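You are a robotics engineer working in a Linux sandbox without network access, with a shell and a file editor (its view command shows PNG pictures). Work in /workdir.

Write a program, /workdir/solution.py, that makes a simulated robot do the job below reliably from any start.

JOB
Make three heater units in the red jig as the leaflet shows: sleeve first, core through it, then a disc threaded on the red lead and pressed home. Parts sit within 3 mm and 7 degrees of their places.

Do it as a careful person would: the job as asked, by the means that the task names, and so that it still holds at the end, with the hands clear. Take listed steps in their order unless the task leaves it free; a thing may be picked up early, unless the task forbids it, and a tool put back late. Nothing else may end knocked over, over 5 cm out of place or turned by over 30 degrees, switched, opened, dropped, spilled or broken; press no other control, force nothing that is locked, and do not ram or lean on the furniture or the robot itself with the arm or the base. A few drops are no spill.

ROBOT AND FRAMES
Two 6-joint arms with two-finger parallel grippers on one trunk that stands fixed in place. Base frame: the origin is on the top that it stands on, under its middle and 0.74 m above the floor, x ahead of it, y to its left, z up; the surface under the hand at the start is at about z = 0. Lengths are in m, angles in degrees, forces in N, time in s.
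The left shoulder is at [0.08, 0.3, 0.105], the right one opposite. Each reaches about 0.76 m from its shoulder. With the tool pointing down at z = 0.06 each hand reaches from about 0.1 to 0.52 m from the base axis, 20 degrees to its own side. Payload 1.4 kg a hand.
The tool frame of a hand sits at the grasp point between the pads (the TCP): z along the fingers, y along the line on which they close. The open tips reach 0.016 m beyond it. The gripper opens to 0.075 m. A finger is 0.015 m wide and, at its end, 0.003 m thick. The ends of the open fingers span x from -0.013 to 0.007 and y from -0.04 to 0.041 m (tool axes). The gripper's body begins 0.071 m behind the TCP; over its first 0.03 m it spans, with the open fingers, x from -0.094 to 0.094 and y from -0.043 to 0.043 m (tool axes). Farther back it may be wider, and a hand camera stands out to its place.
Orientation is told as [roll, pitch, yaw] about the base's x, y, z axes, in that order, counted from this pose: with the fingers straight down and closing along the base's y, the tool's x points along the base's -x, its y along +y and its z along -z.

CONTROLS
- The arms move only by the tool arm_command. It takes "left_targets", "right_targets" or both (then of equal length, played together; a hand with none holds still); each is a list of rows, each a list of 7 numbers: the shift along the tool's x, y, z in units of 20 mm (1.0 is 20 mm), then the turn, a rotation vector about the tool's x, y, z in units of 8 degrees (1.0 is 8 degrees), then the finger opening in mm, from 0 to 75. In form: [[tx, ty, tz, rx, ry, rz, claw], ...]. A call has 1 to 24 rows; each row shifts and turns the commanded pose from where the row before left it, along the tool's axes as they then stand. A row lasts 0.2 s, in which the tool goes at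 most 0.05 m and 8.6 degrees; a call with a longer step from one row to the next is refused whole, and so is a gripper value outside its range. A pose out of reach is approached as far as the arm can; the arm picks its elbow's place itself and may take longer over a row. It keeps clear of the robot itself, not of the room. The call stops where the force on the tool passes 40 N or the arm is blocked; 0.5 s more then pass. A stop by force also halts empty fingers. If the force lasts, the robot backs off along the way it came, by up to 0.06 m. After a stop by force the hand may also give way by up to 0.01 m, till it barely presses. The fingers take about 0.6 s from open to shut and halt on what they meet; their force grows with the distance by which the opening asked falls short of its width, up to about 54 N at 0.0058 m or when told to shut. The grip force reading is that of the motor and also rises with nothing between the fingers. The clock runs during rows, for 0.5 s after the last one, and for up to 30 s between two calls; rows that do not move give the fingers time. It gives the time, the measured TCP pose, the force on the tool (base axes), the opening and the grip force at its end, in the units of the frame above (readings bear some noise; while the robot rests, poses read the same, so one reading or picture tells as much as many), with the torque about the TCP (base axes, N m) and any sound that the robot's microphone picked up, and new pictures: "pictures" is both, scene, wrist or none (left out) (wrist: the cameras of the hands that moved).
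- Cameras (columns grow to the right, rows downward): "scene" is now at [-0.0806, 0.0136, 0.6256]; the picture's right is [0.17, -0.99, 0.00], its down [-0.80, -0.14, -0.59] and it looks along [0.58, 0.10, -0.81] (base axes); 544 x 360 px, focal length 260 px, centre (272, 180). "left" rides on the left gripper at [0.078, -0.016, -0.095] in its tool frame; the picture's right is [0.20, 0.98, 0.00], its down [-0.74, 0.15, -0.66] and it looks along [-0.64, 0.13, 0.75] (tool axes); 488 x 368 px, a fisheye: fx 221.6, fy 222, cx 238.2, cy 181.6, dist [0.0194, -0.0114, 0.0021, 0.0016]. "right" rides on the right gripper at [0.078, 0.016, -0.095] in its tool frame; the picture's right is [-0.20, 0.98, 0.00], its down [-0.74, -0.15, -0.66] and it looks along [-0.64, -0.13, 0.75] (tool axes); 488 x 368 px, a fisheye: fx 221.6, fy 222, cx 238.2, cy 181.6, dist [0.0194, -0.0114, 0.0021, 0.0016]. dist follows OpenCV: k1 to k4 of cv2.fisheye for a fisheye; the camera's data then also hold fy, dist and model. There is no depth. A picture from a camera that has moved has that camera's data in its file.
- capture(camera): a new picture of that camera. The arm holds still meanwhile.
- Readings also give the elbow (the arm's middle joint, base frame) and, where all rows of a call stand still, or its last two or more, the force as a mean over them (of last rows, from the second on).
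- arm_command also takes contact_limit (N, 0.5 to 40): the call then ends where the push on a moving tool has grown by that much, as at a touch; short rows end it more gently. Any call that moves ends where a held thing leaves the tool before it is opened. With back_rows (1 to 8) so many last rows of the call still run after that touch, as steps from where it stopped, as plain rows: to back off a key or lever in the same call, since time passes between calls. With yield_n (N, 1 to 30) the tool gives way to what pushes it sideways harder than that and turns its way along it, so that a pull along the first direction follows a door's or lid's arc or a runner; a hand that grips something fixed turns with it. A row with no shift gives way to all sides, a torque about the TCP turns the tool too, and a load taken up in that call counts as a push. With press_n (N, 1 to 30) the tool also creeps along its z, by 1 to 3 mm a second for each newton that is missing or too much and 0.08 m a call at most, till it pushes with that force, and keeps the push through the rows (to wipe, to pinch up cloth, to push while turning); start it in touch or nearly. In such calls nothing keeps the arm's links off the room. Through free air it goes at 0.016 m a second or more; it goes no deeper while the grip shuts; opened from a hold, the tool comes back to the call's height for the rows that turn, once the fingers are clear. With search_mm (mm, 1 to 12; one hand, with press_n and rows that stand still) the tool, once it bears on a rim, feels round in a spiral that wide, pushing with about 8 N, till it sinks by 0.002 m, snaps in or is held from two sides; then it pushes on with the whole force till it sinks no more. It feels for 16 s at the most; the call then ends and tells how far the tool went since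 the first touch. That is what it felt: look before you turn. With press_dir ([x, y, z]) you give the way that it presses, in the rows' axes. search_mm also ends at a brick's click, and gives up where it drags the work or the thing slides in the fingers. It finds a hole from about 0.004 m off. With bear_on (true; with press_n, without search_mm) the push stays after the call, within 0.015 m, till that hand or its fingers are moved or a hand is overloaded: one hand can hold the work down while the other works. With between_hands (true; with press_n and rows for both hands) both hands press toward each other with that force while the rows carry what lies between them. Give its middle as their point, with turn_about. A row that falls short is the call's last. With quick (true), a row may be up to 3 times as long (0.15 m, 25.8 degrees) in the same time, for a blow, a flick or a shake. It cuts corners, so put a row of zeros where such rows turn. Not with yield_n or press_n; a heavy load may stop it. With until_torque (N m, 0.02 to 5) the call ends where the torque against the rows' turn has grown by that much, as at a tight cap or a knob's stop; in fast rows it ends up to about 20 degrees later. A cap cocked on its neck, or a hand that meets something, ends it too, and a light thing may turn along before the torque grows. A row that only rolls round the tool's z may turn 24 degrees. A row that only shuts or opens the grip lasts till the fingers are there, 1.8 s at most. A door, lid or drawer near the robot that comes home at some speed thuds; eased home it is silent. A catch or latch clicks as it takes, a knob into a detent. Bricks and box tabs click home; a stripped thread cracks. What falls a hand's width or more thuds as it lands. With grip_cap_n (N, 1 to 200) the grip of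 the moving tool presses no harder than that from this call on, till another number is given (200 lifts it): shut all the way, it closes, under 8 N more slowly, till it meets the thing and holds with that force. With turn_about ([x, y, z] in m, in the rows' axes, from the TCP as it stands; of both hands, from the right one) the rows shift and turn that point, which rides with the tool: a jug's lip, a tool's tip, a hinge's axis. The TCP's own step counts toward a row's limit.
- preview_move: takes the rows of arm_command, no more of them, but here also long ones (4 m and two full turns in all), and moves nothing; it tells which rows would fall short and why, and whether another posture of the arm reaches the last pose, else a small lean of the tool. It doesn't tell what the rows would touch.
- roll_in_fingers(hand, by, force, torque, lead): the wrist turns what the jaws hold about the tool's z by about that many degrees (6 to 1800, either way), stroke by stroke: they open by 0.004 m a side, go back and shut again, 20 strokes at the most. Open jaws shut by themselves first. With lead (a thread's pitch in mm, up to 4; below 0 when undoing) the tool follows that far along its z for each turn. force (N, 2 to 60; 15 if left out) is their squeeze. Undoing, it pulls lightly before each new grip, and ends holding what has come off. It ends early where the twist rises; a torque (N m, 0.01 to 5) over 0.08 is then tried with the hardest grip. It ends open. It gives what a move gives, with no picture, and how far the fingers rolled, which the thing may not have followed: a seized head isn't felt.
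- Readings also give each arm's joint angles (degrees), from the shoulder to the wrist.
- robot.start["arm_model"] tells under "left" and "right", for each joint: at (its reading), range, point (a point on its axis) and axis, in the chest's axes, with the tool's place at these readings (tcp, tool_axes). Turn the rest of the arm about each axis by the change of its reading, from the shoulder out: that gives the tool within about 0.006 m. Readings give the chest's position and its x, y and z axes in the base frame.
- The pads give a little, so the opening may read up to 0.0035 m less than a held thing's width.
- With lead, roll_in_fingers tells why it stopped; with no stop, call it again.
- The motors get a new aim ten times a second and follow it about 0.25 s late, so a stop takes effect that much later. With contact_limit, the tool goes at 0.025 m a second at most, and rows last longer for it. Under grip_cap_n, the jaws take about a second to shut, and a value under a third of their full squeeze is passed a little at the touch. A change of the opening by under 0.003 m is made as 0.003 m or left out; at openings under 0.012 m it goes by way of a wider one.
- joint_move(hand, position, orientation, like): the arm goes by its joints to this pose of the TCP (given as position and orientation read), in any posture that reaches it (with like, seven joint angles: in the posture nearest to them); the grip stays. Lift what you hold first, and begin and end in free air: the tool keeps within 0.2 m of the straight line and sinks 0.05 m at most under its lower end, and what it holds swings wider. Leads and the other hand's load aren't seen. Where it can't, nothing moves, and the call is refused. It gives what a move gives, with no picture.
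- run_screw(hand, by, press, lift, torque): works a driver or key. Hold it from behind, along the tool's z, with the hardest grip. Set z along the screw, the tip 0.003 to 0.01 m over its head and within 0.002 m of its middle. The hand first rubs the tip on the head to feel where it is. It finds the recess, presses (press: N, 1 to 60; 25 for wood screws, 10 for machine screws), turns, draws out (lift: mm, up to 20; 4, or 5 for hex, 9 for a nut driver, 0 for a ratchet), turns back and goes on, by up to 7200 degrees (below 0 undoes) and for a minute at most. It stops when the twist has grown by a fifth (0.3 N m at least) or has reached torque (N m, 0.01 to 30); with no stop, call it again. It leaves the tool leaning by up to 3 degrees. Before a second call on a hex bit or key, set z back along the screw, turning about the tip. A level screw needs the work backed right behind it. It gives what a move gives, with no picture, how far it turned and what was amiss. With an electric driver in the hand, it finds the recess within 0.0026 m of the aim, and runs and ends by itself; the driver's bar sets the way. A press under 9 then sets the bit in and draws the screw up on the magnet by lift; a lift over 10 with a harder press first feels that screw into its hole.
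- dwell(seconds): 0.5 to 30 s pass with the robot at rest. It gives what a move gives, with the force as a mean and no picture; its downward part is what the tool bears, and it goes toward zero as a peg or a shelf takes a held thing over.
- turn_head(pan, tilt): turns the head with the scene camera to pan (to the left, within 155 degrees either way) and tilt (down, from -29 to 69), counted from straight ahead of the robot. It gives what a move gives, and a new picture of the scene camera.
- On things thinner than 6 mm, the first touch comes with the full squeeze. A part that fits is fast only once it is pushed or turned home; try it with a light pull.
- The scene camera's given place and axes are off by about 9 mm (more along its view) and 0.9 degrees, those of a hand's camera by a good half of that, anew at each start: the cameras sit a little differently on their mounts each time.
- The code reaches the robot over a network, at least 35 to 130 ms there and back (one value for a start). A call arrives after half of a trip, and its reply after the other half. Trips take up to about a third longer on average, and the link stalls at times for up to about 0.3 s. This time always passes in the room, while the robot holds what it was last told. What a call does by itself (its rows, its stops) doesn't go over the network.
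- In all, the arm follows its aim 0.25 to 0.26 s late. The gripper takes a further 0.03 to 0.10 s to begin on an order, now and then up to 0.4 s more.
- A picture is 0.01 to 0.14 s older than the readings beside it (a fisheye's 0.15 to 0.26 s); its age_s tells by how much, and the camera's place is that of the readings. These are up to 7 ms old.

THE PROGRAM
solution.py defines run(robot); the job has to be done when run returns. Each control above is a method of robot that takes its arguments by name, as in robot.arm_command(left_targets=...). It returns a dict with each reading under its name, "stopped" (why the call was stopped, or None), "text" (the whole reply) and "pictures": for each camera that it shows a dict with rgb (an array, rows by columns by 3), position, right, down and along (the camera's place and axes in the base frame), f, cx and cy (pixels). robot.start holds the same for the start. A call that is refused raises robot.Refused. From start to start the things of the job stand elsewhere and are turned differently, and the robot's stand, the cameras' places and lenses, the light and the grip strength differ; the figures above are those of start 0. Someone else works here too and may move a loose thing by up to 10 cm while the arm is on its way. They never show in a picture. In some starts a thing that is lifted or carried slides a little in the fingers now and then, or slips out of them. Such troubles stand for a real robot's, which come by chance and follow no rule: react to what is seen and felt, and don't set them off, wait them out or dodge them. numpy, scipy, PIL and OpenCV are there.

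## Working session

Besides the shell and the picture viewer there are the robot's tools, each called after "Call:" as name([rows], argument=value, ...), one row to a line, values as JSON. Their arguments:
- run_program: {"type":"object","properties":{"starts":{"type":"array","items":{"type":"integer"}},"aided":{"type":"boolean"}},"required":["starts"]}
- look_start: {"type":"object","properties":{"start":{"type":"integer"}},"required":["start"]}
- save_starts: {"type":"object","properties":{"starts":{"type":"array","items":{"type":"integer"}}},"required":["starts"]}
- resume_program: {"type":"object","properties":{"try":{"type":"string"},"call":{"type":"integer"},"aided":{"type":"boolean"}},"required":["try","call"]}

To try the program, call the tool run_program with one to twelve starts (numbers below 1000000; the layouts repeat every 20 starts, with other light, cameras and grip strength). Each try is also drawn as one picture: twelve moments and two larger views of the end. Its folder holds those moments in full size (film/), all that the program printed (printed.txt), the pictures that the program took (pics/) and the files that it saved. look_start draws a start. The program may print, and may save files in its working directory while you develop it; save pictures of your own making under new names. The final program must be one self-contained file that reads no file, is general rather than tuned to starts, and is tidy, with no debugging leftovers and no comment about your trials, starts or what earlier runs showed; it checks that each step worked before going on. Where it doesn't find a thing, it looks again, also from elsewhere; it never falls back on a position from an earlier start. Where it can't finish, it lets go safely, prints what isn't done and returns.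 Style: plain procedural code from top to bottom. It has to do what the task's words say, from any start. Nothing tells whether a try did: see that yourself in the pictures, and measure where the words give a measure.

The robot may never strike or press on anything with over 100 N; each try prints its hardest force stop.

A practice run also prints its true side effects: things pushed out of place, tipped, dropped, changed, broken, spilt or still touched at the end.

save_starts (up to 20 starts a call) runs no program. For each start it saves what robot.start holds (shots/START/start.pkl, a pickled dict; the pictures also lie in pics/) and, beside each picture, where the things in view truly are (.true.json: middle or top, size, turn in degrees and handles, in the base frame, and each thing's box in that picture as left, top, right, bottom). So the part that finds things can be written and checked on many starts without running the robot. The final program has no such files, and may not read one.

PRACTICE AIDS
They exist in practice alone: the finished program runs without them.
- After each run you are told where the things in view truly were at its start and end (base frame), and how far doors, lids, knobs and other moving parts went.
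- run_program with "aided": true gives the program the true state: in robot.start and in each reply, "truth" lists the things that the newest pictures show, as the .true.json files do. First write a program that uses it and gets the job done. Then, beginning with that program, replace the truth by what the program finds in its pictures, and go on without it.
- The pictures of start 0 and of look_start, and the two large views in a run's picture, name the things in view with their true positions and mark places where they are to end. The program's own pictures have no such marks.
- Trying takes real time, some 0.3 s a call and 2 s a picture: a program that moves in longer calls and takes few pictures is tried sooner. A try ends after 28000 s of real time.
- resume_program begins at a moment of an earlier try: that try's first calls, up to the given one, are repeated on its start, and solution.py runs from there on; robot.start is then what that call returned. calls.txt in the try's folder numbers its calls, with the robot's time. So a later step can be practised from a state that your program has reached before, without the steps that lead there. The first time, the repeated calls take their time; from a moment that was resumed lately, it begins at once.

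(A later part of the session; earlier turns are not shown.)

Call:
run_program(starts=[3001,3003,3005,3007,3009,3011,3014,3015,3016,3018,3019,3020])

```text
start 3001: the program ran to its end; ended at 605 s after 632 calls; force stops 0; side effects: none; picture: runs/029_start3001/film.png
truly, at the start (base frame, m): large core middle [0.49, -0.063, 0.047], turned -87.0 degrees; large core middle [0.497, -0.114, 0.047], turned -78.0 degrees; large core middle [0.508, -0.165, 0.047], turned -69.0 degrees; large disc middle [0.28, 0.314, 0.008], turned -72.0 degrees; large disc middle [0.335, 0.271, 0.008], turned -72.0 degrees; large disc middle [0.371, 0.333, 0.008], turned -72.0 degrees; shallow disc tray middle [0.331, 0.301, 0.008], turned -70.0 degrees; core holder middle [0.498, -0.115, 0.013], turned -80.0 degrees; sleeve holder middle [0.2, -0.155, 0.008], turned -87.0 degrees; leaflet middle [0.662, 0.119, 0.133], turned -87.0 degrees; small carton middle [0.707, -0.32, 0.04], turned -93.0 degrees; small carton middle [0.697, 0.5, 0.05], turned -86.0 degrees
truly, at the end (base frame, m): large sleeve middle [0.327, 0.025, 0.031], turned -90.0 degrees; large core middle [0.328, 0.026, 0.046], turned -90.0 degrees; large sleeve middle [0.327, 0.135, 0.031], turned -80.0 degrees; large core middle [0.328, 0.135, 0.047], turned -80.0 degrees; large sleeve middle [0.327, 0.08, 0.031], turned -80.0 degrees; large core middle [0.327, 0.082, 0.046], turned -80.0 degrees; large disc middle [0.327, 0.082, 0.061], turned -83.0 degrees; large disc middle [0.329, 0.026, 0.061], turned -59.0 degrees; large disc middle [0.329, 0.135, 0.061], turned -93.0 degrees; shallow disc tray middle [0.331, 0.301, 0.008], turned -70.0 degrees; sleeve holder middle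 [0.2, -0.155, 0.008], turned -87.0 degrees; core holder middle [0.498, -0.115, 0.013], turned -80.0 degrees; small carton middle [0.697, 0.5, 0.05], turned -86.0 degrees; yellow tray middle [0.277, -0.835, 0.013], turned -90.0 degrees; small carton middle [0.707, -0.32, 0.04], turned -93.0 degrees
Unit 1 is done.
Unit 2 is done.
Unit 3 is done.

start 3003: the program ran to its end; ended at 660 s after 627 calls; force stops 0; side effects: none; picture: runs/029_start3003/film.png
truly, at the start (base frame, m): large core middle [0.375, 0.111, 0.047], turned -122.0 degrees; large core middle [0.351, 0.065, 0.047], turned -113.0 degrees; large disc middle [0.236, 0.41, 0.008], turned -117.0 degrees; large disc middle [0.244, 0.34, 0.008], turned -117.0 degrees; large disc middle [0.314, 0.359, 0.008], turned -117.0 degrees; shallow disc tray middle [0.263, 0.365, 0.008], turned -115.0 degrees; leaflet middle [0.531, 0.153, 0.133], turned -89.0 degrees; small carton middle [0.557, -0.22, 0.04], turned -93.0 degrees; core holder middle [0.352, 0.064, 0.013], turned -115.0 degrees; small carton middle [0.547, 0.6, 0.05], turned -86.0 degrees; sleeve holder middle [0.098, -0.108, 0.008], turned -86.0 degrees
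truly, at the end (base frame, m): large sleeve middle [0.177, 0.235, 0.031], turned 0.0 degrees; large core middle [0.178, 0.125, 0.047], turned -90.0 degrees; large sleeve middle [0.177, 0.18, 0.031], turned 45.0 degrees; large core middle [0.176, 0.179, 0.046], turned -90.0 degrees; large sleeve middle [0.177, 0.125, 0.031], turned -89.0 degrees; large core middle [0.176, 0.236, 0.046], turned -90.0 degrees; large disc middle [0.175, 0.237, 0.061], turned -29.0 degrees; large disc middle [0.178, 0.125, 0.061], turned -99.0 degrees; large disc middle [0.175, 0.179, 0.061], turned -127.0 degrees; shallow disc tray middle [0.263, 0.366, 0.008], turned -115.0 degrees; small carton middle [0.557, -0.22, 0.04], turned -93.0 degrees; yellow tray middle [0.127, -0.735, 0.013], turned -90.0 degrees; sleeve holder middle [0.097, -0.108, 0.008], turned -86.0 degrees; small carton middle [0.547, 0.6, 0.05], turned -86.0 degrees
Unit 1 is done.
Unit 2 is done.
Unit 3 is done.

start 3005: the program ran to its end; ended at 668 s after 674 calls; force stops 0; side effects: none; picture: runs/029_start3005/film.png
truly, at the start (base frame, m): large core middle [0.365, 0.132, 0.047], turned -107.0 degrees; large core middle [0.354, 0.081, 0.047], turned -98.0 degrees; large core middle [0.347, 0.029, 0.047], turned -89.0 degrees; leaflet middle [0.52, 0.219, 0.133], turned -89.0 degrees; small carton middle [0.557, -0.17, 0.04], turned -93.0 degrees; core holder middle [0.355, 0.08, 0.013], turned -100.0 degrees; shallow disc tray middle [0.102, 0.504, 0.008], turned -91.0 degrees; small carton middle [0.547, 0.65, 0.05], turned -86.0 degrees; sleeve holder middle [0.103, 0.012, 0.008], turned -102.0 degrees
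truly, at the end (base frame, m): large sleeve middle [0.177, 0.175, 0.031], turned -90.0 degrees; large core middle [0.177, 0.286, 0.046], turned -60.0 degrees; large sleeve middle [0.177, 0.285, 0.031], turned -22.0 degrees; large core middle [0.176, 0.231, 0.047], turned -74.0 degrees; large sleeve middle [0.177, 0.23, 0.031], turned -29.0 degrees; large core middle [0.177, 0.176, 0.047], turned -90.0 degrees; large disc middle [0.176, 0.232, 0.061], turned 167.0 degrees; large disc middle [0.176, 0.287, 0.061], turned -153.0 degrees; large disc middle [0.177, 0.177, 0.061], turned -111.0 degrees; shallow disc tray middle [0.102, 0.504, 0.008], turned -91.0 degrees; yellow tray middle [0.127, -0.685, 0.013], turned -90.0 degrees; small carton middle [0.557, -0.17, 0.04], turned -93.0 degrees; small carton middle [0.547, 0.65, 0.05], turned -86.0 degrees; packet middle [0.177, -0.835, 0.015], turned -76.0 degrees
Unit 1 is done.
Unit 2 is done.
Unit 3 is done.

start 3007: the program ran to its end; ended at 680 s after 677 calls; force stops 0; side effects: none; picture: runs/029_start3007/film.png
truly, at the start (base frame, m): large core middle [0.434, -0.112, 0.047], turned -109.0 degrees; large core middle [0.422, -0.162, 0.047], turned -100.0 degrees; large core middle [0.413, -0.213, 0.047], turned -91.0 degrees; large disc middle [0.277, 0.333, 0.008], turned -110.0 degrees; large disc middle [0.295, 0.265, 0.008], turned -110.0 degrees; large disc middle [0.361, 0.293, 0.008], turned -110.0 degrees; shallow disc tray middle [0.309, 0.292, 0.008], turned -108.0 degrees; core holder middle [0.423, -0.163, 0.013], turned -102.0 degrees; sleeve holder middle [0.238, -0.17, 0.008], turned -108.0 degrees; leaflet middle [0.616, 0.148, 0.133], turned -91.0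 degrees; small carton middle [0.707, -0.32, 0.04], turned -93.0 degrees; small carton middle [0.697, 0.5, 0.05], turned -86.0 degrees
truly, at the end (base frame, m): large sleeve middle [0.327, 0.135, 0.031], turned -76.0 degrees; large core middle [0.325, 0.025, 0.046], turned -80.0 degrees; large sleeve middle [0.327, 0.08, 0.031], turned -81.0 degrees; large core middle [0.326, 0.135, 0.046], turned 0.0 degrees; large sleeve middle [0.327, 0.025, 0.031], turned -80.0 degrees; large core middle [0.326, 0.081, 0.046], turned -81.0 degrees; large disc middle [0.326, 0.082, 0.061], turned -119.0 degrees; large disc middle [0.325, 0.135, 0.061], turned -110.0 degrees; large disc middle [0.325, 0.025, 0.061], turned -109.0 degrees; shallow disc tray middle [0.31, 0.292, 0.008], turned -108.0 degrees; sleeve holder middle [0.238, -0.17, 0.008], turned -108.0 degrees; core holder middle [0.423, -0.163, 0.013], turned -102.0 degrees; yellow tray middle [0.277, -0.835, 0.013], turned -90.0 degrees; small carton middle [0.697, 0.5, 0.05], turned -86.0 degrees; leaflet middle [0.616, 0.148, 0.133], turned -91.0 degrees
Unit 1 is done.
Unit 2 is done.
Unit 3 is done.

start 3009: the program ran to its end; ended at 668 s after 660 calls; force stops 0; side effects: none; picture: runs/029_start3009/film.png
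truly, at the start (base frame, m): large core middle [0.419, 0.019, 0.047], turned -101.0 degrees; large core middle [0.413, -0.032, 0.047], turned -92.0 degrees; large core middle [0.411, -0.084, 0.047], turned -83.0 degrees; large disc middle [0.2, 0.373, 0.008], turned -73.0 degrees; large disc middle [0.255, 0.329, 0.008], turned -73.0 degrees; large disc middle [0.292, 0.39, 0.008], turned -73.0 degrees; shallow disc tray middle [0.252, 0.359, 0.008], turned -71.0 degrees; leaflet middle [0.651, 0.209, 0.133], turned -89.0 degrees; core holder middle [0.414, -0.033, 0.013], turned -94.0 degrees; small carton middle [0.707, -0.22, 0.04], turned -93.0 degrees; sleeve holder middle [0.21, -0.051, 0.008], turned -120.0 degrees; small carton middle [0.697, 0.6, 0.05], turned -86.0 degrees
truly, at the end (base frame, m): large sleeve middle [0.327, 0.235, 0.031], turned -90.0 degrees; large core middle [0.328, 0.181, 0.047], turned -90.0 degrees; large sleeve middle [0.327, 0.125, 0.031], turned -81.0 degrees; large core middle [0.326, 0.234, 0.046], turned -92.0 degrees; large sleeve middle [0.327, 0.18, 0.031], turned -90.0 degrees; large core middle [0.325, 0.125, 0.046], turned -80.0 degrees; large disc middle [0.328, 0.182, 0.061], turned -62.0 degrees; large disc middle [0.325, 0.125, 0.061], turned -102.0 degrees; large disc middle [0.325, 0.234, 0.061], turned -102.0 degrees; shallow disc tray middle [0.252, 0.36, 0.008], turned -71.0 degrees; yellow tray middle [0.277, -0.735, 0.013], turned -90.0 degrees; sleeve holder middle [0.21, -0.051, 0.008], turned -120.0 degrees; core holder middle [0.414, -0.033, 0.013], turned -94.0 degrees
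Unit 1 is done.
Unit 2 is done.
Unit 3 is done.

start 3011: the program ran to its end; ended at 628 s after 645 calls; force stops 0; side effects: none; picture: runs/029_start3011/film.png
truly, at the start (base frame, m): large core middle [0.425, 0.028, 0.047], turned -97.0 degrees; large core middle [0.423, -0.024, 0.047], turned -88.0 degrees; large core middle [0.425, -0.076, 0.047], turned -79.0 degrees; large disc middle [0.263, 0.427, 0.008], turned -118.0 degrees; large disc middle [0.272, 0.357, 0.008], turned -118.0 degrees; large disc middle [0.341, 0.375, 0.008], turned -118.0 degrees; shallow disc tray middle [0.29, 0.381, 0.008], turned -116.0 degrees; leaflet middle [0.578, 0.212, 0.133], turned -90.0 degrees; small carton middle [0.607, -0.22, 0.04], turned -93.0 degrees; core holder middle [0.424, -0.025, 0.013], turned -90.0 degrees; small carton middle [0.597, 0.6, 0.05], turned -86.0 degrees; sleeve holder middle [0.152, 0.041, 0.008], turned -57.0 degrees
truly, at the end (base frame, m): large sleeve middle [0.227, 0.235, 0.031], turned 48.0 degrees; large core middle [0.228, 0.18, 0.047], turned -95.0 degrees; large sleeve middle [0.227, 0.18, 0.031], turned 57.0 degrees; large core middle [0.228, 0.234, 0.047], turned -90.0 degrees; large sleeve middle [0.227, 0.125, 0.031], turned 56.0 degrees; large core middle [0.228, 0.125, 0.047], turned -75.0 degrees; large disc middle [0.229, 0.234, 0.061], turned -107.0 degrees; large disc middle [0.228, 0.125, 0.061], turned -136.0 degrees; large disc middle [0.229, 0.18, 0.061], turned -136.0 degrees; shallow disc tray middle [0.29, 0.381, 0.008], turned -116.0 degrees; yellow tray middle [0.177, -0.735, 0.013], turned -90.0 degrees; small carton middle [0.607, -0.22, 0.04], turned -93.0 degrees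; small carton middle [0.597, 0.6, 0.05], turned -86.0 degrees
Unit 1 is done.
Unit 2 is done.
Unit 3 is done.

start 3014: the program ran to its end; ended at 629 s after 620 calls; force stops 0; side effects: none; picture: runs/029_start3014/film.png
truly, at the start (base frame, m): large core middle [0.481, 0.032, 0.047], turned -128.0 degrees; large core middle [0.452, -0.011, 0.047], turned -119.0 degrees; large core middle [0.427, -0.057, 0.047], turned -110.0 degrees; large disc middle [0.349, 0.473, 0.008], turned -75.0 degrees; large disc middle [0.402, 0.427, 0.008], turned -75.0 degrees; shallow disc tray middle [0.4, 0.457, 0.008], turned -73.0 degrees; leaflet middle [0.656, 0.209, 0.133], turned -92.0 degrees; core holder middle [0.453, -0.012, 0.013], turned -121.0 degrees; small carton middle [0.707, -0.22, 0.04], turned -93.0 degrees; sleeve holder middle [0.23, -0.006, 0.008], turned -108.0 degrees; small carton middle [0.697, 0.6, 0.05], turned -86.0 degrees
truly, at the end (base frame, m): large sleeve middle [0.327, 0.235, 0.031], turned -87.0 degrees; large core middle [0.326, 0.126, 0.046], turned -91.0 degrees; large sleeve middle [0.327, 0.18, 0.031], turned -88.0 degrees; large core middle [0.328, 0.234, 0.047], turned -90.0 degrees; large sleeve middle [0.327, 0.125, 0.031], turned -91.0 degrees; large core middle [0.328, 0.18, 0.047], turned -90.0 degrees; large disc middle [0.325, 0.127, 0.061], turned -94.0 degrees; large disc middle [0.329, 0.234, 0.061], turned -103.0 degrees; large disc middle [0.329, 0.179, 0.061], turned -103.0 degrees; shallow disc tray middle [0.399, 0.457, 0.008], turned -73.0 degrees; yellow tray middle [0.277, -0.735, 0.013], turned -90.0 degrees
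Unit 1 is done.
Unit 2 is done.
Unit 3 is done.

start 3015: the program ran to its end; ended at 595 s after 608 calls; force stops 0; side effects: none; picture: runs/029_start3015/film.png
truly, at the start (base frame, m): large core middle [0.255, 0.12, 0.047], turned -101.0 degrees; large core middle [0.249, 0.069, 0.047], turned -92.0 degrees; large core middle [0.247, 0.017, 0.047], turned -83.0 degrees; large disc middle [0.178, 0.5, 0.008], turned -66.0 degrees; leaflet middle [0.482, 0.179, 0.133], turned -99.0 degrees; small carton middle [0.557, -0.17, 0.04], turned -93.0 degrees; core holder middle [0.25, 0.068, 0.013], turned -94.0 degrees; shallow disc tray middle [0.171, 0.529, 0.008], turned -64.0 degrees; small carton middle [0.547, 0.65, 0.05], turned -86.0 degrees; sleeve holder middle [0.107, -0.012, 0.008], turned -104.0 degrees
truly, at the end (base frame, m): large sleeve middle [0.177, 0.175, 0.031], turned -90.0 degrees; large core middle [0.178, 0.176, 0.046], turned -90.0 degrees; large sleeve middle [0.177, 0.23, 0.031], turned -35.0 degrees; large core middle [0.178, 0.229, 0.047], turned -81.0 degrees; large sleeve middle [0.177, 0.285, 0.031], turned -11.0 degrees; large core middle [0.178, 0.285, 0.047], turned 19.0 degrees; large disc middle [0.178, 0.229, 0.061], turned -144.0 degrees; large disc middle [0.178, 0.285, 0.061], turned -104.0 degrees; large disc middle [0.178, 0.177, 0.061], turned -124.0 degrees; shallow disc tray middle [0.171, 0.529, 0.008], turned -64.0 degrees; yellow tray middle [0.127, -0.685, 0.013], turned -90.0 degrees; small carton middle [0.557, -0.17, 0.04], turned -93.0 degrees; small carton middle [0.547, 0.65, 0.05], turned -86.0 degrees; packet middle [0.177, -0.835, 0.015], turned -76.0 degrees
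Unit 1 is done.
Unit 2 is done.
Unit 3 is done.

start 3016: the program ran to its end; ended at 682 s after 653 calls; force stops 0; side effects: none; picture: runs/029_start3016/film.png
truly, at the start (base frame, m): large core middle [0.485, -0.107, 0.047], turned -74.0 degrees; large core middle [0.504, -0.156, 0.047], turned -65.0 degrees; large disc middle [0.35, 0.308, 0.008], turned -83.0 degrees; large disc middle [0.397, 0.256, 0.008], turned -83.0 degrees; large disc middle [0.443, 0.31, 0.008], turned -83.0 degrees; shallow disc tray middle [0.398, 0.286, 0.008], turned -81.0 degrees; core holder middle [0.505, -0.156, 0.013], turned -67.0 degrees; sleeve holder middle [0.208, -0.115, 0.008], turned -95.0 degrees; small carton middle [0.707, -0.32, 0.04], turned -93.0 degrees; leaflet middle [0.676, 0.08, 0.133], turned -90.0 degrees; small carton middle [0.697, 0.5, 0.05], turned -86.0 degrees
truly, at the end (base frame, m): large sleeve middle [0.327, 0.135, 0.031], turned -76.0 degrees; large core middle [0.326, 0.026, 0.047], turned -80.0 degrees; large sleeve middle [0.327, 0.025, 0.031], turned -80.0 degrees; large core middle [0.327, 0.137, 0.046], turned -78.0 degrees; large sleeve middle [0.327, 0.08, 0.031], turned -80.0 degrees; large core middle [0.327, 0.081, 0.046], turned -80.0 degrees; large disc middle [0.326, 0.137, 0.061], turned -97.0 degrees; large disc middle [0.325, 0.026, 0.061], turned -72.0 degrees; large disc middle [0.328, 0.082, 0.061], turned -83.0 degrees; shallow disc tray middle [0.398, 0.286, 0.008], turned -81.0 degrees; sleeve holder middle [0.208, -0.115, 0.008], turned -95.0 degrees; core holder middle [0.505, -0.156, 0.013], turned -67.0 degrees; yellow tray middle [0.277, -0.835, 0.013], turned -90.0 degrees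; small carton middle [0.697, 0.5, 0.05], turned -86.0 degrees; small carton middle [0.707, -0.32, 0.04], turned -93.0 degrees
Unit 1 is done.
Unit 2 is done.
Unit 3 is done.

start 3018: the program ran to its end; ended at 600 s after 632 calls; force stops 0; side effects: none; picture: runs/029_start3018/film.png
truly, at the start (base frame, m): large core middle [0.52, -0.024, 0.047], turned -123.0 degrees; large core middle [0.496, -0.069, 0.047], turned -114.0 degrees; large core middle [0.475, -0.117, 0.047], turned -105.0 degrees; large disc middle [0.209, 0.463, 0.008], turned -75.0 degrees; large disc middle [0.263, 0.417, 0.008], turned -75.0 degrees; shallow disc tray middle [0.26, 0.448, 0.008], turned -73.0 degrees; core holder middle [0.496, -0.07, 0.013], turned -116.0 degrees; small carton middle [0.707, -0.22, 0.04], turned -93.0 degrees; sleeve holder middle [0.213, -0.01, 0.008], turned -118.0 degrees
truly, at the end (base frame, m): large sleeve middle [0.327, 0.235, 0.031], turned -75.0 degrees; large core middle [0.328, 0.126, 0.047], turned -92.0 degrees; large sleeve middle [0.327, 0.18, 0.031], turned -90.0 degrees; large core middle [0.326, 0.18, 0.047], turned -90.0 degrees; large sleeve middle [0.327, 0.125, 0.031], turned -92.0 degrees; large core middle [0.328, 0.235, 0.047], turned -91.0 degrees; large disc middle [0.329, 0.235, 0.061], turned -96.0 degrees; large disc middle [0.325, 0.18, 0.061], turned -105.0 degrees; large disc middle [0.329, 0.126, 0.061], turned -116.0 degrees; shallow disc tray middle [0.26, 0.448, 0.008], turned -73.0 degrees; yellow tray middle [0.277, -0.735, 0.013], turned -90.0 degrees; leaflet middle [0.635, 0.268, 0.133], turned -81.0 degrees
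Unit 1 is done.
Unit 2 is done.
Unit 3 is done.

start 3019: the program ran to its end; ended at 695 s after 663 calls; force stops 0; side effects: none; picture: runs/029_start3019/film.png
truly, at the start (base frame, m): large core middle [0.405, -0.002, 0.047], turned -107.0 degrees; large core middle [0.394, -0.053, 0.047], turned -98.0 degrees; large core middle [0.386, -0.104, 0.047], turned -89.0 degrees; large disc middle [0.259, 0.302, 0.008], turned -72.0 degrees; large disc middle [0.315, 0.259, 0.008], turned -72.0 degrees; large disc middle [0.35, 0.321, 0.008], turned -72.0 degrees; shallow disc tray middle [0.31, 0.289, 0.008], turned -70.0 degrees; sleeve holder middle [0.231, -0.174, 0.008], turned -99.0 degrees; leaflet middle [0.643, 0.168, 0.133], turned -90.0 degrees; core holder middle [0.395, -0.054, 0.013], turned -100.0 degrees; small carton middle [0.707, -0.32, 0.04], turned -93.0 degrees; small carton middle [0.697, 0.5, 0.05], turned -86.0 degrees
truly, at the end (base frame, m): large sleeve middle [0.327, 0.08, 0.031], turned -80.0 degrees; large core middle [0.328, 0.025, 0.047], turned -81.0 degrees; large sleeve middle [0.327, 0.135, 0.031], turned -90.0 degrees; large core middle [0.326, 0.136, 0.046], turned -90.0 degrees; large sleeve middle [0.327, 0.025, 0.031], turned -80.0 degrees; large core middle [0.327, 0.082, 0.046], turned -80.0 degrees; large disc middle [0.328, 0.025, 0.061], turned -93.0 degrees; large disc middle [0.325, 0.137, 0.061], turned -73.0 degrees; large disc middle [0.328, 0.082, 0.061], turned -73.0 degrees; shallow disc tray middle [0.31, 0.289, 0.008], turned -70.0 degrees; sleeve holder middle [0.231, -0.174, 0.008], turned -99.0 degrees; core holder middle [0.395, -0.054, 0.013], turned -100.0 degrees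; small carton middle [0.697, 0.5, 0.05], turned -86.0 degrees; yellow tray middle [0.277, -0.835, 0.013], turned -90.0 degrees; leaflet middle [0.643, 0.168, 0.133], turned -90.0 degrees; small carton middle [0.707, -0.32, 0.04], turned -93.0 degrees
Unit 1 is done.
Unit 2 is done.
Unit 3 is done.

start 3020: the program ran to its end; ended at 627 s after 628 calls; force stops 0; side effects: none; picture: runs/029_start3020/film.png
truly, at the start (base frame, m): large sleeve middle [0.334, -0.19, 0.019], turned -123.0 degrees; large core middle [0.476, -0.094, 0.047], turned -120.0 degrees; large sleeve middle [0.306, -0.234, 0.019], turned -123.0 degrees; large core middle [0.454, -0.141, 0.047], turned -111.0 degrees; large sleeve middle [0.278, -0.278, 0.019], turned -123.0 degrees; large core middle [0.435, -0.189, 0.047], turned -102.0 degrees; large disc middle [0.296, 0.24, 0.008], turned -66.0 degrees; large disc middle [0.356, 0.204, 0.008], turned -66.0 degrees; large disc middle [0.385, 0.27, 0.008], turned -66.0 degrees; shallow disc tray middle [0.348, 0.234, 0.008], turned -64.0 degrees; sleeve holder middle [0.306, -0.234, 0.008], turned -123.0 degrees; core holder middle [0.455, -0.142, 0.013], turned -113.0 degrees; small carton middle [0.697, 0.4, 0.05], turned -86.0 degrees; leaflet middle [0.64, -0.07, 0.133], turned -95.0 degrees; small carton middle [0.707, -0.42, 0.04], turned -93.0 degrees
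truly, at the end (base frame, m): large sleeve middle [0.327, -0.02, 0.031], turned -90.0 degrees; large core middle [0.328, -0.075, 0.046], turned -82.0 degrees; large sleeve middle [0.327, -0.075, 0.031], turned -105.0 degrees; large core middle [0.328, -0.019, 0.047], turned 180.0 degrees; large sleeve middle [0.327, 0.035, 0.031], turned -90.0 degrees; large core middle [0.326, 0.036, 0.046], turned -90.0 degrees; large disc middle [0.325, 0.037, 0.061], turned -65.0 degrees; large disc middle [0.329, -0.075, 0.061], turned -45.0 degrees; large disc middle [0.328, -0.018, 0.061], turned -50.0 degrees; sleeve holder middle [0.306, -0.234, 0.008], turned -123.0 degrees; shallow disc tray middle [0.348, 0.233, 0.008], turned -64.0 degrees; core holder middle [0.455, -0.142, 0.013], turned -113.0 degrees; small carton middle [0.697, 0.4, 0.05], turned -86.0 degrees; small carton middle [0.707, -0.42, 0.04], turned -93.0 degrees
Unit 1 is done.
Unit 2 is done.
Unit 3 is done.
```

View /workdir/runs/029_start3020/film.png

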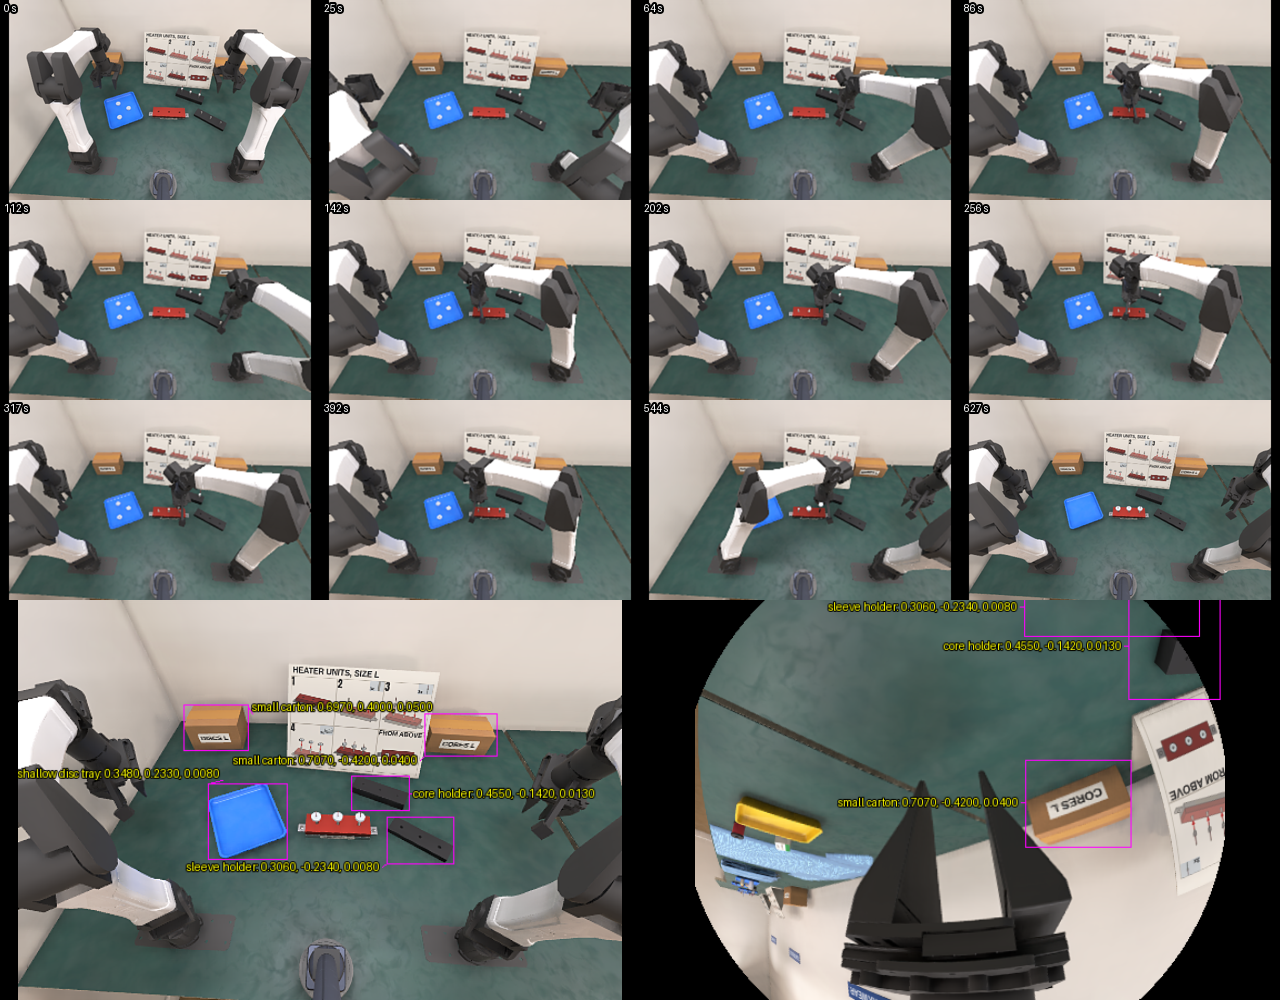

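```bash
cd /workdir; ls runs/029_start3020 | head; cat runs/029_start3020/printed.txt; head -12 runs/029_start3020/calls.txt; grep -h -i -E "thud|left the tool|slid|stopp" runs/029_*/calls.txt | head
```

```text
calls.txt
film
film.png
pics
printed.txt
solution.py
Unit 1 is done.
Unit 2 is done.
Unit 3 is done.
1 0.1 s capture
2 0.2 s capture
3 0.3 s preview_move
4 5.8 s arm_command
5 7.2 s arm_command
6 7.3 s capture
7 8.9 s arm_command
8 9.0 s capture
9 9.4 s preview_move
10 14.8 s arm_command
11 16.2 s arm_command
12 16.3 s capture
```

Call:
run_program(starts=[4102,4204,4306,4408,4510,4612,4713,4817,4905,5015,5103,5209])

```text
start 4102: the program ran to its end; ended at 612 s after 637 calls; force stops 0; side effects: none; picture: runs/030_start4102/film.png
truly, at the start (base frame, m): large sleeve middle [0.368, -0.18, 0.019], turned -121.0 degrees; large core middle [0.48, -0.168, 0.047], turned -99.0 degrees; large sleeve middle [0.341, -0.225, 0.019], turned -121.0 degrees; large sleeve middle [0.315, -0.269, 0.019], turned -121.0 degrees; large core middle [0.477, -0.272, 0.047], turned -81.0 degrees; large disc middle [0.243, 0.231, 0.008], turned -86.0 degrees; large disc middle [0.287, 0.176, 0.008], turned -86.0 degrees; large disc middle [0.336, 0.228, 0.008], turned -86.0 degrees; sleeve holder middle [0.341, -0.225, 0.008], turned -121.0 degrees; core holder middle [0.478, -0.22, 0.013], turned -92.0 degrees; shallow disc tray middle [0.29, 0.207, 0.008], turned -84.0 degrees; small carton middle [0.697, 0.4, 0.05], turned -86.0 degrees; small carton middle [0.707, -0.42, 0.04], turned -93.0 degrees; leaflet middle [0.669, -0.062, 0.133], turned -87.0 degrees
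truly, at the end (base frame, m): large sleeve middle [0.327, -0.02, 0.031], turned -90.0 degrees; large core middle [0.327, 0.036, 0.047], turned -90.0 degrees; large sleeve middle [0.327, 0.035, 0.031], turned -90.0 degrees; large core middle [0.328, -0.075, 0.047], turned -90.0 degrees; large sleeve middle [0.327, -0.075, 0.031], turned -90.0 degrees; large core middle [0.327, -0.019, 0.046], turned -90.0 degrees; large disc middle [0.327, 0.037, 0.061], turned -96.0 degrees; large disc middle [0.328, -0.074, 0.061], turned -135.0 degrees; large disc middle [0.328, -0.018, 0.061], turned -76.0 degrees; sleeve holder middle [0.341, -0.224, 0.008], turned -121.0 degrees; shallow disc tray middle [0.29, 0.206, 0.008], turned -84.0 degrees; core holder middle [0.478, -0.22, 0.013], turned -92.0 degrees; small carton middle [0.697, 0.4, 0.05], turned -86.0 degrees; small carton middle [0.707, -0.42, 0.04], turned -93.0 degrees
Unit 1 is done.
Unit 2 is done.
Unit 3 is done.

start 4204: the program ran to its end; ended at 631 s after 677 calls; force stops 0; side effects: none; picture: runs/030_start4204/film.png
truly, at the start (base frame, m): large core middle [0.494, -0.065, 0.047], turned -105.0 degrees; large core middle [0.484, -0.116, 0.047], turned -96.0 degrees; large core middle [0.478, -0.167, 0.047], turned -87.0 degrees; large disc middle [0.225, 0.36, 0.008], turned -56.0 degrees; large disc middle [0.29, 0.334, 0.008], turned -56.0 degrees; large disc middle [0.307, 0.403, 0.008], turned -56.0 degrees; shallow disc tray middle [0.278, 0.362, 0.008], turned -54.0 degrees; core holder middle [0.485, -0.117, 0.013], turned -98.0 degrees; leaflet middle [0.656, 0.143, 0.133], turned -86.0 degrees; small carton middle [0.707, -0.32, 0.04], turned -93.0 degrees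; sleeve holder middle [0.179, -0.059, 0.008], turned -54.0 degrees; small carton middle [0.697, 0.5, 0.05], turned -86.0 degrees
truly, at the end (base frame, m): large sleeve middle [0.327, 0.025, 0.031], turned -80.0 degrees; large core middle [0.328, 0.08, 0.047], turned -80.0 degrees; large sleeve middle [0.327, 0.08, 0.031], turned -80.0 degrees; large core middle [0.328, 0.136, 0.046], turned -80.0 degrees; large sleeve middle [0.327, 0.135, 0.031], turned -80.0 degrees; large core middle [0.328, 0.026, 0.047], turned -80.0 degrees; large disc middle [0.329, 0.137, 0.061], turned -95.0 degrees; large disc middle [0.328, 0.081, 0.061], turned -67.0 degrees; large disc middle [0.328, 0.026, 0.061], turned -76.0 degrees; shallow disc tray middle [0.278, 0.362, 0.008], turned -54.0 degrees; core holder middle [0.485, -0.117, 0.013], turned -98.0 degrees; sleeve holder middle [0.179, -0.059, 0.008], turned -54.0 degrees; small carton middle [0.697, 0.5, 0.05], turned -86.0 degrees; yellow tray middle [0.277, -0.835, 0.013], turned -90.0 degrees; small carton middle [0.707, -0.32, 0.04], turned -93.0 degrees
Unit 1 is done.
Unit 2 is done.
Unit 3 is done.

start 4306: the program ran to its end; ended at 650 s after 647 calls; force stops 0; side effects: none; picture: runs/030_start4306/film.png
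truly, at the start (base frame, m): large sleeve middle [0.251, -0.16, 0.019], turned -86.0 degrees; large core middle [0.521, -0.154, 0.047], turned -117.0 degrees; large sleeve middle [0.254, -0.212, 0.019], turned -86.0 degrees; large core middle [0.502, -0.202, 0.047], turned -108.0 degrees; large sleeve middle [0.257, -0.264, 0.019], turned -86.0 degrees; large disc middle [0.288, 0.208, 0.008], turned -66.0 degrees; large disc middle [0.348, 0.172, 0.008], turned -66.0 degrees; large disc middle [0.377, 0.237, 0.008], turned -66.0 degrees; shallow disc tray middle [0.341, 0.201, 0.008], turned -64.0 degrees; core holder middle [0.502, -0.203, 0.013], turned -110.0 degrees; sleeve holder middle [0.254, -0.212, 0.008], turned -86.0 degrees; small carton middle [0.697, 0.4, 0.05], turned -86.0 degrees; small carton middle [0.707, -0.42, 0.04], turned -93.0 degrees; leaflet middle [0.673, -0.035, 0.133], turned -92.0 degrees
truly, at the end (base frame, m): large sleeve middle [0.327, -0.075, 0.031], turned -90.0 degrees; large core middle [0.327, -0.019, 0.046], turned -90.0 degrees; large sleeve middle [0.327, -0.02, 0.031], turned -88.0 degrees; large core middle [0.328, -0.075, 0.047], turned -90.0 degrees; large sleeve middle [0.327, 0.035, 0.031], turned -48.0 degrees; large core middle [0.326, 0.036, 0.046], turned -90.0 degrees; large disc middle [0.328, -0.075, 0.061], turned -46.0 degrees; large disc middle [0.325, 0.036, 0.061], turned -64.0 degrees; large disc middle [0.328, -0.018, 0.061], turned -63.0 degrees; sleeve holder middle [0.254, -0.212, 0.008], turned -86.0 degrees; shallow disc tray middle [0.341, 0.201, 0.008], turned -64.0 degrees; core holder middle [0.499, -0.205, 0.013], turned -109.0 degrees; small carton middle [0.697, 0.4, 0.05], turned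 -86.0 degrees; small carton middle [0.707, -0.42, 0.04], turned -93.0 degrees
Unit 1 is done.
Unit 2 is done.
Unit 3 is done.

start 4408: the program ran to its end; ended at 612 s after 625 calls; force stops 0; side effects: none; picture: runs/030_start4408/film.png
truly, at the start (base frame, m): large core middle [0.369, 0.117, 0.047], turned -98.0 degrees; large core middle [0.366, 0.066, 0.047], turned -89.0 degrees; large core middle [0.367, 0.014, 0.047], turned -80.0 degrees; large disc middle [0.237, 0.537, 0.008], turned -120.0 degrees; large disc middle [0.242, 0.467, 0.008], turned -120.0 degrees; large disc middle [0.312, 0.482, 0.008], turned -120.0 degrees; leaflet middle [0.526, 0.214, 0.133], turned -85.0 degrees; core holder middle [0.367, 0.065, 0.013], turned -91.0 degrees; small carton middle [0.607, -0.17, 0.04], turned -93.0 degrees; shallow disc tray middle [0.262, 0.49, 0.008], turned -118.0 degrees; sleeve holder middle [0.16, 0.015, 0.008], turned -74.0 degrees; small carton middle [0.597, 0.65, 0.05], turned -86.0 degrees
truly, at the end (base frame, m): large sleeve middle [0.227, 0.175, 0.031], turned -47.0 degrees; large core middle [0.229, 0.23, 0.046], turned -78.0 degrees; large sleeve middle [0.227, 0.285, 0.031], turned 81.0 degrees; large core middle [0.227, 0.176, 0.046], turned -92.0 degrees; large sleeve middle [0.227, 0.23, 0.031], turned 58.0 degrees; large core middle [0.228, 0.285, 0.046], turned -80.0 degrees; large disc middle [0.227, 0.177, 0.061], turned 167.0 degrees; large disc middle [0.229, 0.285, 0.061], turned -163.0 degrees; large disc middle [0.229, 0.23, 0.061], turned -92.0 degrees; shallow disc tray middle [0.262, 0.49, 0.008], turned -118.0 degrees; yellow tray middle [0.177, -0.685, 0.013], turned -90.0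 degrees; small carton middle [0.607, -0.17, 0.04], turned -93.0 degrees; packet middle [0.227, -0.835, 0.015], turned -76.0 degrees; small carton middle [0.597, 0.65, 0.05], turned -86.0 degrees
Unit 1 is done.
Unit 2 is done.
Unit 3 is done.

start 4510: the program ran to its end; ended at 606 s after 638 calls; force stops 0; side effects: none; picture: runs/030_start4510/film.png
truly, at the start (base frame, m): large sleeve middle [0.303, -0.124, 0.019], turned -91.0 degrees; large core middle [0.472, -0.051, 0.047], turned -106.0 degrees; large sleeve middle [0.301, -0.176, 0.019], turned -91.0 degrees; large core middle [0.463, -0.102, 0.047], turned -97.0 degrees; large sleeve middle [0.3, -0.228, 0.019], turned -91.0 degrees; large core middle [0.456, -0.154, 0.047], turned -88.0 degrees; large disc middle [0.215, 0.378, 0.008], turned -80.0 degrees; large disc middle [0.264, 0.327, 0.008], turned -80.0 degrees; large disc middle [0.309, 0.383, 0.008], turned -80.0 degrees; shallow disc tray middle [0.264, 0.357, 0.008], turned -78.0 degrees; sleeve holder middle [0.301, -0.176, 0.008], turned -91.0 degrees; core holder middle [0.463, -0.103, 0.013], turned -99.0 degrees; small carton middle [0.707, -0.32, 0.04], turned -93.0 degrees; leaflet middle [0.641, 0.026, 0.133], turned -88.0 degrees; small carton middle [0.697, 0.5, 0.05], turned -86.0 degrees
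truly, at the end (base frame, m): large sleeve middle [0.327, 0.135, 0.031], turned -55.0 degrees; large core middle [0.328, 0.134, 0.047], turned -95.0 degrees; large sleeve middle [0.327, 0.025, 0.031], turned -77.0 degrees; large core middle [0.326, 0.081, 0.046], turned -91.0 degrees; large sleeve middle [0.327, 0.08, 0.031], turned -92.0 degrees; large core middle [0.328, 0.026, 0.046], turned -75.0 degrees; large disc middle [0.329, 0.026, 0.061], turned -74.0 degrees; large disc middle [0.325, 0.082, 0.061], turned -98.0 degrees; large disc middle [0.328, 0.134, 0.061], turned -109.0 degrees; shallow disc tray middle [0.264, 0.358, 0.008], turned -79.0 degrees; sleeve holder middle [0.301, -0.176, 0.008], turned -91.0 degrees; core holder middle [0.463, -0.103, 0.013], turned -99.0 degrees; small carton middle [0.697, 0.5, 0.05], turned -86.0 degrees; yellow tray middle [0.277, -0.835, 0.013], turned -90.0 degrees; small carton middle [0.707, -0.32, 0.04], turned -93.0 degrees
Unit 1 is done.
Unit 2 is done.
Unit 3 is done.

start 4612: the program ran to its end; ended at 617 s after 663 calls; force stops 0; side effects: none; picture: runs/030_start4612/film.png
truly, at the start (base frame, m): large core middle [0.414, -0.241, 0.047], turned -109.0 degrees; large sleeve middle [0.252, -0.217, 0.019], turned -66.0 degrees; large core middle [0.402, -0.291, 0.047], turned -100.0 degrees; large sleeve middle [0.273, -0.264, 0.019], turned -66.0 degrees; large core middle [0.393, -0.342, 0.047], turned -91.0 degrees; large disc middle [0.313, 0.25, 0.008], turned -114.0 degrees; large disc middle [0.326, 0.181, 0.008], turned -114.0 degrees; large disc middle [0.394, 0.204, 0.008], turned -114.0 degrees; core holder middle [0.403, -0.292, 0.013], turned -102.0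 degrees; shallow disc tray middle [0.343, 0.207, 0.008], turned -112.0 degrees; sleeve holder middle [0.252, -0.217, 0.008], turned -66.0 degrees; small carton middle [0.697, 0.4, 0.05], turned -86.0 degrees; small carton middle [0.707, -0.42, 0.04], turned -93.0 degrees; leaflet middle [0.643, 0.013, 0.133], turned -97.0 degrees
truly, at the end (base frame, m): large sleeve middle [0.327, 0.035, 0.031], turned -89.0 degrees; large core middle [0.328, 0.036, 0.047], turned -89.0 degrees; large sleeve middle [0.327, -0.075, 0.031], turned -90.0 degrees; large core middle [0.326, -0.074, 0.046], turned -90.0 degrees; large sleeve middle [0.327, -0.02, 0.031], turned -60.0 degrees; large core middle [0.328, -0.02, 0.047], turned -90.0 degrees; large disc middle [0.328, 0.036, 0.061], turned -105.0 degrees; large disc middle [0.325, -0.074, 0.061], turned -162.0 degrees; large disc middle [0.328, -0.02, 0.061], turned -95.0 degrees; core holder middle [0.403, -0.292, 0.013], turned -102.0 degrees; sleeve holder middle [0.252, -0.217, 0.008], turned -66.0 degrees; shallow disc tray middle [0.343, 0.207, 0.008], turned -112.0 degrees; small carton middle [0.697, 0.4, 0.05], turned -86.0 degrees; small carton middle [0.707, -0.42, 0.04], turned -93.0 degrees
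Unit 1 is done.
Unit 2 is done.
Unit 3 is done.

start 4713: the program ran to its end; ended at 669 s after 677 calls; force stops 0; side effects: none; picture: runs/030_start4713/film.png
truly, at the start (base frame, m): large core middle [0.518, -0.146, 0.047], turned -94.0 degrees; large core middle [0.522, -0.25, 0.047], turned -76.0 degrees; large disc middle [0.36, 0.279, 0.008], turned -95.0 degrees; large disc middle [0.395, 0.217, 0.008], turned -95.0 degrees; large disc middle [0.451, 0.261, 0.008], turned -95.0 degrees; shallow disc tray middle [0.402, 0.247, 0.008], turned -93.0 degrees; core holder middle [0.519, -0.198, 0.013], turned -87.0 degrees; sleeve holder middle [0.202, -0.148, 0.008], turned -69.0 degrees; small carton middle [0.697, 0.4, 0.05], turned -86.0 degrees; small carton middle [0.707, -0.42, 0.04], turned -93.0 degrees; leaflet middle [0.665, -0.02, 0.133], turned -89.0 degrees
truly, at the end (base frame, m): large sleeve middle [0.327, 0.035, 0.031], turned -88.0 degrees; large core middle [0.327, 0.036, 0.046], turned -88.0 degrees; large sleeve middle [0.327, -0.02, 0.031], turned -89.0 degrees; large core middle [0.327, -0.074, 0.047], turned -84.0 degrees; large sleeve middle [0.327, -0.075, 0.031], turned -83.0 degrees; large core middle [0.326, -0.02, 0.046], turned -89.0 degrees; large disc middle [0.327, 0.037, 0.061], turned -105.0 degrees; large disc middle [0.325, -0.02, 0.061], turned -86.0 degrees; large disc middle [0.327, -0.073, 0.061], turned -87.0 degrees; shallow disc tray middle [0.402, 0.247, 0.008], turned -93.0 degrees; sleeve holder middle [0.202, -0.148, 0.008], turned -69.0 degrees; core holder middle [0.519, -0.199, 0.013], turned -87.0 degrees; small carton middle [0.697, 0.4, 0.05], turned -86.0 degrees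; small carton middle [0.707, -0.42, 0.04], turned -93.0 degrees
Unit 1 is done.
Unit 2 is done.
Unit 3 is done.

start 4817: the program ran to its end; ended at 629 s after 683 calls; force stops 0; side effects: none; picture: runs/030_start4817/film.png
truly, at the start (base frame, m): large sleeve middle [0.352, -0.149, 0.019], turned -76.0 degrees; large core middle [0.516, -0.075, 0.047], turned -93.0 degrees; large sleeve middle [0.365, -0.199, 0.019], turned -76.0 degrees; large core middle [0.518, -0.127, 0.047], turned -84.0 degrees; large sleeve middle [0.378, -0.25, 0.019], turned -76.0 degrees; large disc middle [0.341, 0.322, 0.008], turned -94.0 degrees; large disc middle [0.376, 0.261, 0.008], turned -94.0 degrees; large disc middle [0.433, 0.305, 0.008], turned -94.0 degrees; shallow disc tray middle [0.384, 0.29, 0.008], turned -92.0 degrees; sleeve holder middle [0.365, -0.199, 0.008], turned -76.0 degrees; core holder middle [0.519, -0.127, 0.013], turned -86.0 degrees; small carton middle [0.707, -0.32, 0.04], turned -93.0 degrees; leaflet middle [0.674, 0.11, 0.133], turned -90.0 degrees; small carton middle [0.697, 0.5, 0.05], turned -86.0 degrees
truly, at the end (base frame, m): large sleeve middle [0.327, 0.025, 0.031], turned -79.0 degrees; large core middle [0.326, 0.082, 0.046], turned -80.0 degrees; large sleeve middle [0.327, 0.08, 0.031], turned -74.0 degrees; large core middle [0.328, 0.135, 0.047], turned -80.0 degrees; large sleeve middle [0.327, 0.135, 0.031], turned -76.0 degrees; large core middle [0.326, 0.027, 0.046], turned -81.0 degrees; large disc middle [0.326, 0.082, 0.061], turned -96.0 degrees; large disc middle [0.326, 0.027, 0.061], turned -86.0 degrees; large disc middle [0.329, 0.135, 0.061], turned -107.0 degrees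; shallow disc tray middle [0.383, 0.29, 0.008], turned -92.0 degrees; sleeve holder middle [0.365, -0.199, 0.008], turned -76.0 degrees; core holder middle [0.519, -0.127, 0.013], turned -86.0 degrees; small carton middle [0.697, 0.5, 0.05], turned -86.0 degrees; yellow tray middle [0.277, -0.835, 0.013], turned -90.0 degrees; small carton middle [0.707, -0.32, 0.04], turned -93.0 degrees
Unit 1 is done.
Unit 2 is done.
Unit 3 is done.

start 4905: the program ran to its end; ended at 643 s after 655 calls; force stops 0; side effects: none; picture: runs/030_start4905/film.png
truly, at the start (base frame, m): large core middle [0.365, 0.132, 0.047], turned -107.0 degrees; large core middle [0.354, 0.081, 0.047], turned -98.0 degrees; large core middle [0.347, 0.029, 0.047], turned -89.0 degrees; leaflet middle [0.52, 0.219, 0.133], turned -89.0 degrees; small carton middle [0.557, -0.17, 0.04], turned -93.0 degrees; core holder middle [0.355, 0.08, 0.013], turned -100.0 degrees; shallow disc tray middle [0.102, 0.504, 0.008], turned -91.0 degrees; small carton middle [0.547, 0.65, 0.05], turned -86.0 degrees; sleeve holder middle [0.103, 0.012, 0.008], turned -102.0 degrees
truly, at the end (base frame, m): large sleeve middle [0.177, 0.175, 0.031], turned -82.0 degrees; large core middle [0.178, 0.287, 0.046], turned -61.0 degrees; large sleeve middle [0.177, 0.285, 0.031], turned -16.0 degrees; large core middle [0.176, 0.231, 0.046], turned -80.0 degrees; large sleeve middle [0.177, 0.23, 0.031], turned -35.0 degrees; large core middle [0.176, 0.176, 0.046], turned -86.0 degrees; large disc middle [0.176, 0.177, 0.061], turned 167.0 degrees; large disc middle [0.178, 0.287, 0.061], turned -153.0 degrees; large disc middle [0.175, 0.231, 0.061], turned -164.0 degrees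; shallow disc tray middle [0.102, 0.504, 0.008], turned -91.0 degrees; yellow tray middle [0.127, -0.685, 0.013], turned -90.0 degrees; small carton middle [0.557, -0.17, 0.04], turned -93.0 degrees; small carton middle [0.547, 0.65, 0.05], turned -86.0 degrees; packet middle [0.177, -0.835, 0.015], turned -76.0 degrees
Unit 1 is done.
Unit 2 is done.
Unit 3 is done.

start 5015: the program ran to its end; ended at 657 s after 641 calls; force stops 0; side effects: none; picture: runs/030_start5015/film.png
truly, at the start (base frame, m): large core middle [0.255, 0.12, 0.047], turned -101.0 degrees; large disc middle [0.178, 0.5, 0.008], turned -66.0 degrees; leaflet middle [0.482, 0.179, 0.133], turned -99.0 degrees; small carton middle [0.557, -0.17, 0.04], turned -93.0 degrees; core holder middle [0.25, 0.068, 0.013], turned -94.0 degrees; shallow disc tray middle [0.171, 0.529, 0.008], turned -64.0 degrees; small carton middle [0.547, 0.65, 0.05], turned -86.0 degrees; sleeve holder middle [0.107, -0.012, 0.008], turned -104.0 degrees
truly, at the end (base frame, m): large sleeve middle [0.177, 0.175, 0.031], turned -45.0 degrees; large core middle [0.176, 0.176, 0.046], turned -90.0 degrees; large sleeve middle [0.177, 0.23, 0.031], turned -35.0 degrees; large core middle [0.179, 0.23, 0.046], turned -80.0 degrees; large sleeve middle [0.177, 0.285, 0.031], turned 16.0 degrees; large core middle [0.178, 0.286, 0.047], turned 20.0 degrees; large disc middle [0.175, 0.177, 0.061], turned -143.0 degrees; large disc middle [0.178, 0.286, 0.061], turned -105.0 degrees; large disc middle [0.179, 0.23, 0.061], turned -124.0 degrees; shallow disc tray middle [0.171, 0.529, 0.008], turned -64.0 degrees; yellow tray middle [0.127, -0.685, 0.013], turned -90.0 degrees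; small carton middle [0.557, -0.17, 0.04], turned -93.0 degrees; small carton middle [0.547, 0.65, 0.05], turned -86.0 degrees; packet middle [0.177, -0.835, 0.015], turned -76.0 degrees
Unit 1 is done.
Unit 2 is done.
Unit 3 is done.

start 5103: the program ran to its end; ended at 602 s after 612 calls; force stops 0; side effects: none; picture: runs/030_start5103/film.png
truly, at the start (base frame, m): large core middle [0.375, 0.111, 0.047], turned -122.0 degrees; large core middle [0.351, 0.065, 0.047], turned -113.0 degrees; large core middle [0.331, 0.017, 0.047], turned -104.0 degrees; large disc middle [0.236, 0.41, 0.008], turned -117.0 degrees; large disc middle [0.244, 0.34, 0.008], turned -117.0 degrees; large disc middle [0.314, 0.359, 0.008], turned -117.0 degrees; shallow disc tray middle [0.263, 0.365, 0.008], turned -115.0 degrees; leaflet middle [0.531, 0.153, 0.133], turned -89.0 degrees; small carton middle [0.557, -0.22, 0.04], turned -93.0 degrees; core holder middle [0.352, 0.064, 0.013], turned -115.0 degrees; small carton middle [0.547, 0.6, 0.05], turned -86.0 degrees; sleeve holder middle [0.098, -0.108, 0.008], turned -86.0 degrees
truly, at the end (base frame, m): large sleeve middle [0.177, 0.235, 0.031], turned 0.0 degrees; large core middle [0.178, 0.235, 0.047], turned -91.0 degrees; large sleeve middle [0.177, 0.125, 0.031], turned 45.0 degrees; large core middle [0.177, 0.181, 0.046], turned -90.0 degrees; large sleeve middle [0.177, 0.18, 0.031], turned -77.0 degrees; large core middle [0.176, 0.126, 0.046], turned -90.0 degrees; large disc middle [0.178, 0.235, 0.061], turned -166.0 degrees; large disc middle [0.177, 0.182, 0.061], turned -97.0 degrees; large disc middle [0.175, 0.127, 0.061], turned -128.0 degrees; shallow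 disc tray middle [0.263, 0.365, 0.008], turned -115.0 degrees; small carton middle [0.557, -0.22, 0.04], turned -93.0 degrees; yellow tray middle [0.127, -0.735, 0.013], turned -90.0 degrees; small carton middle [0.547, 0.6, 0.05], turned -86.0 degrees; sleeve holder middle [0.098, -0.108, 0.008], turned -86.0 degrees
Unit 1 is done.
Unit 2 is done.
Unit 3 is done.

start 5209: the program ran to its end; ended at 657 s after 651 calls; force stops 0; side effects: none; picture: runs/030_start5209/film.png
truly, at the start (base frame, m): large core middle [0.419, 0.019, 0.047], turned -101.0 degrees; large core middle [0.413, -0.032, 0.047], turned -92.0 degrees; large core middle [0.411, -0.084, 0.047], turned -83.0 degrees; large disc middle [0.2, 0.373, 0.008], turned -73.0 degrees; large disc middle [0.255, 0.329, 0.008], turned -73.0 degrees; large disc middle [0.292, 0.39, 0.008], turned -73.0 degrees; shallow disc tray middle [0.252, 0.359, 0.008], turned -71.0 degrees; leaflet middle [0.651, 0.209, 0.133], turned -89.0 degrees; core holder middle [0.414, -0.033, 0.013], turned -94.0 degrees; small carton middle [0.707, -0.22, 0.04], turned -93.0 degrees; sleeve holder middle [0.21, -0.051, 0.008], turned -120.0 degrees; small carton middle [0.697, 0.6, 0.05], turned -86.0 degrees
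truly, at the end (base frame, m): large sleeve middle [0.327, 0.235, 0.031], turned -100.0 degrees; large core middle [0.326, 0.236, 0.046], turned -100.0 degrees; large sleeve middle [0.327, 0.125, 0.031], turned -88.0 degrees; large core middle [0.328, 0.18, 0.047], turned 2.0 degrees; large sleeve middle [0.327, 0.18, 0.031], turned -84.0 degrees; large core middle [0.328, 0.125, 0.047], turned -90.0 degrees; large disc middle [0.328, 0.124, 0.061], turned -132.0 degrees; large disc middle [0.329, 0.179, 0.061], turned -103.0 degrees; large disc middle [0.325, 0.236, 0.061], turned -102.0 degrees; shallow disc tray middle [0.252, 0.359, 0.008], turned -71.0 degrees; yellow tray middle [0.277, -0.735, 0.013], turned -90.0 degrees; sleeve holder middle [0.21, -0.05, 0.008], turned -120.0 degrees; core holder middle [0.414, -0.033, 0.013], turned -94.0 degrees
Unit 1 is done.
Unit 2 is done.
Unit 3 is done.
```

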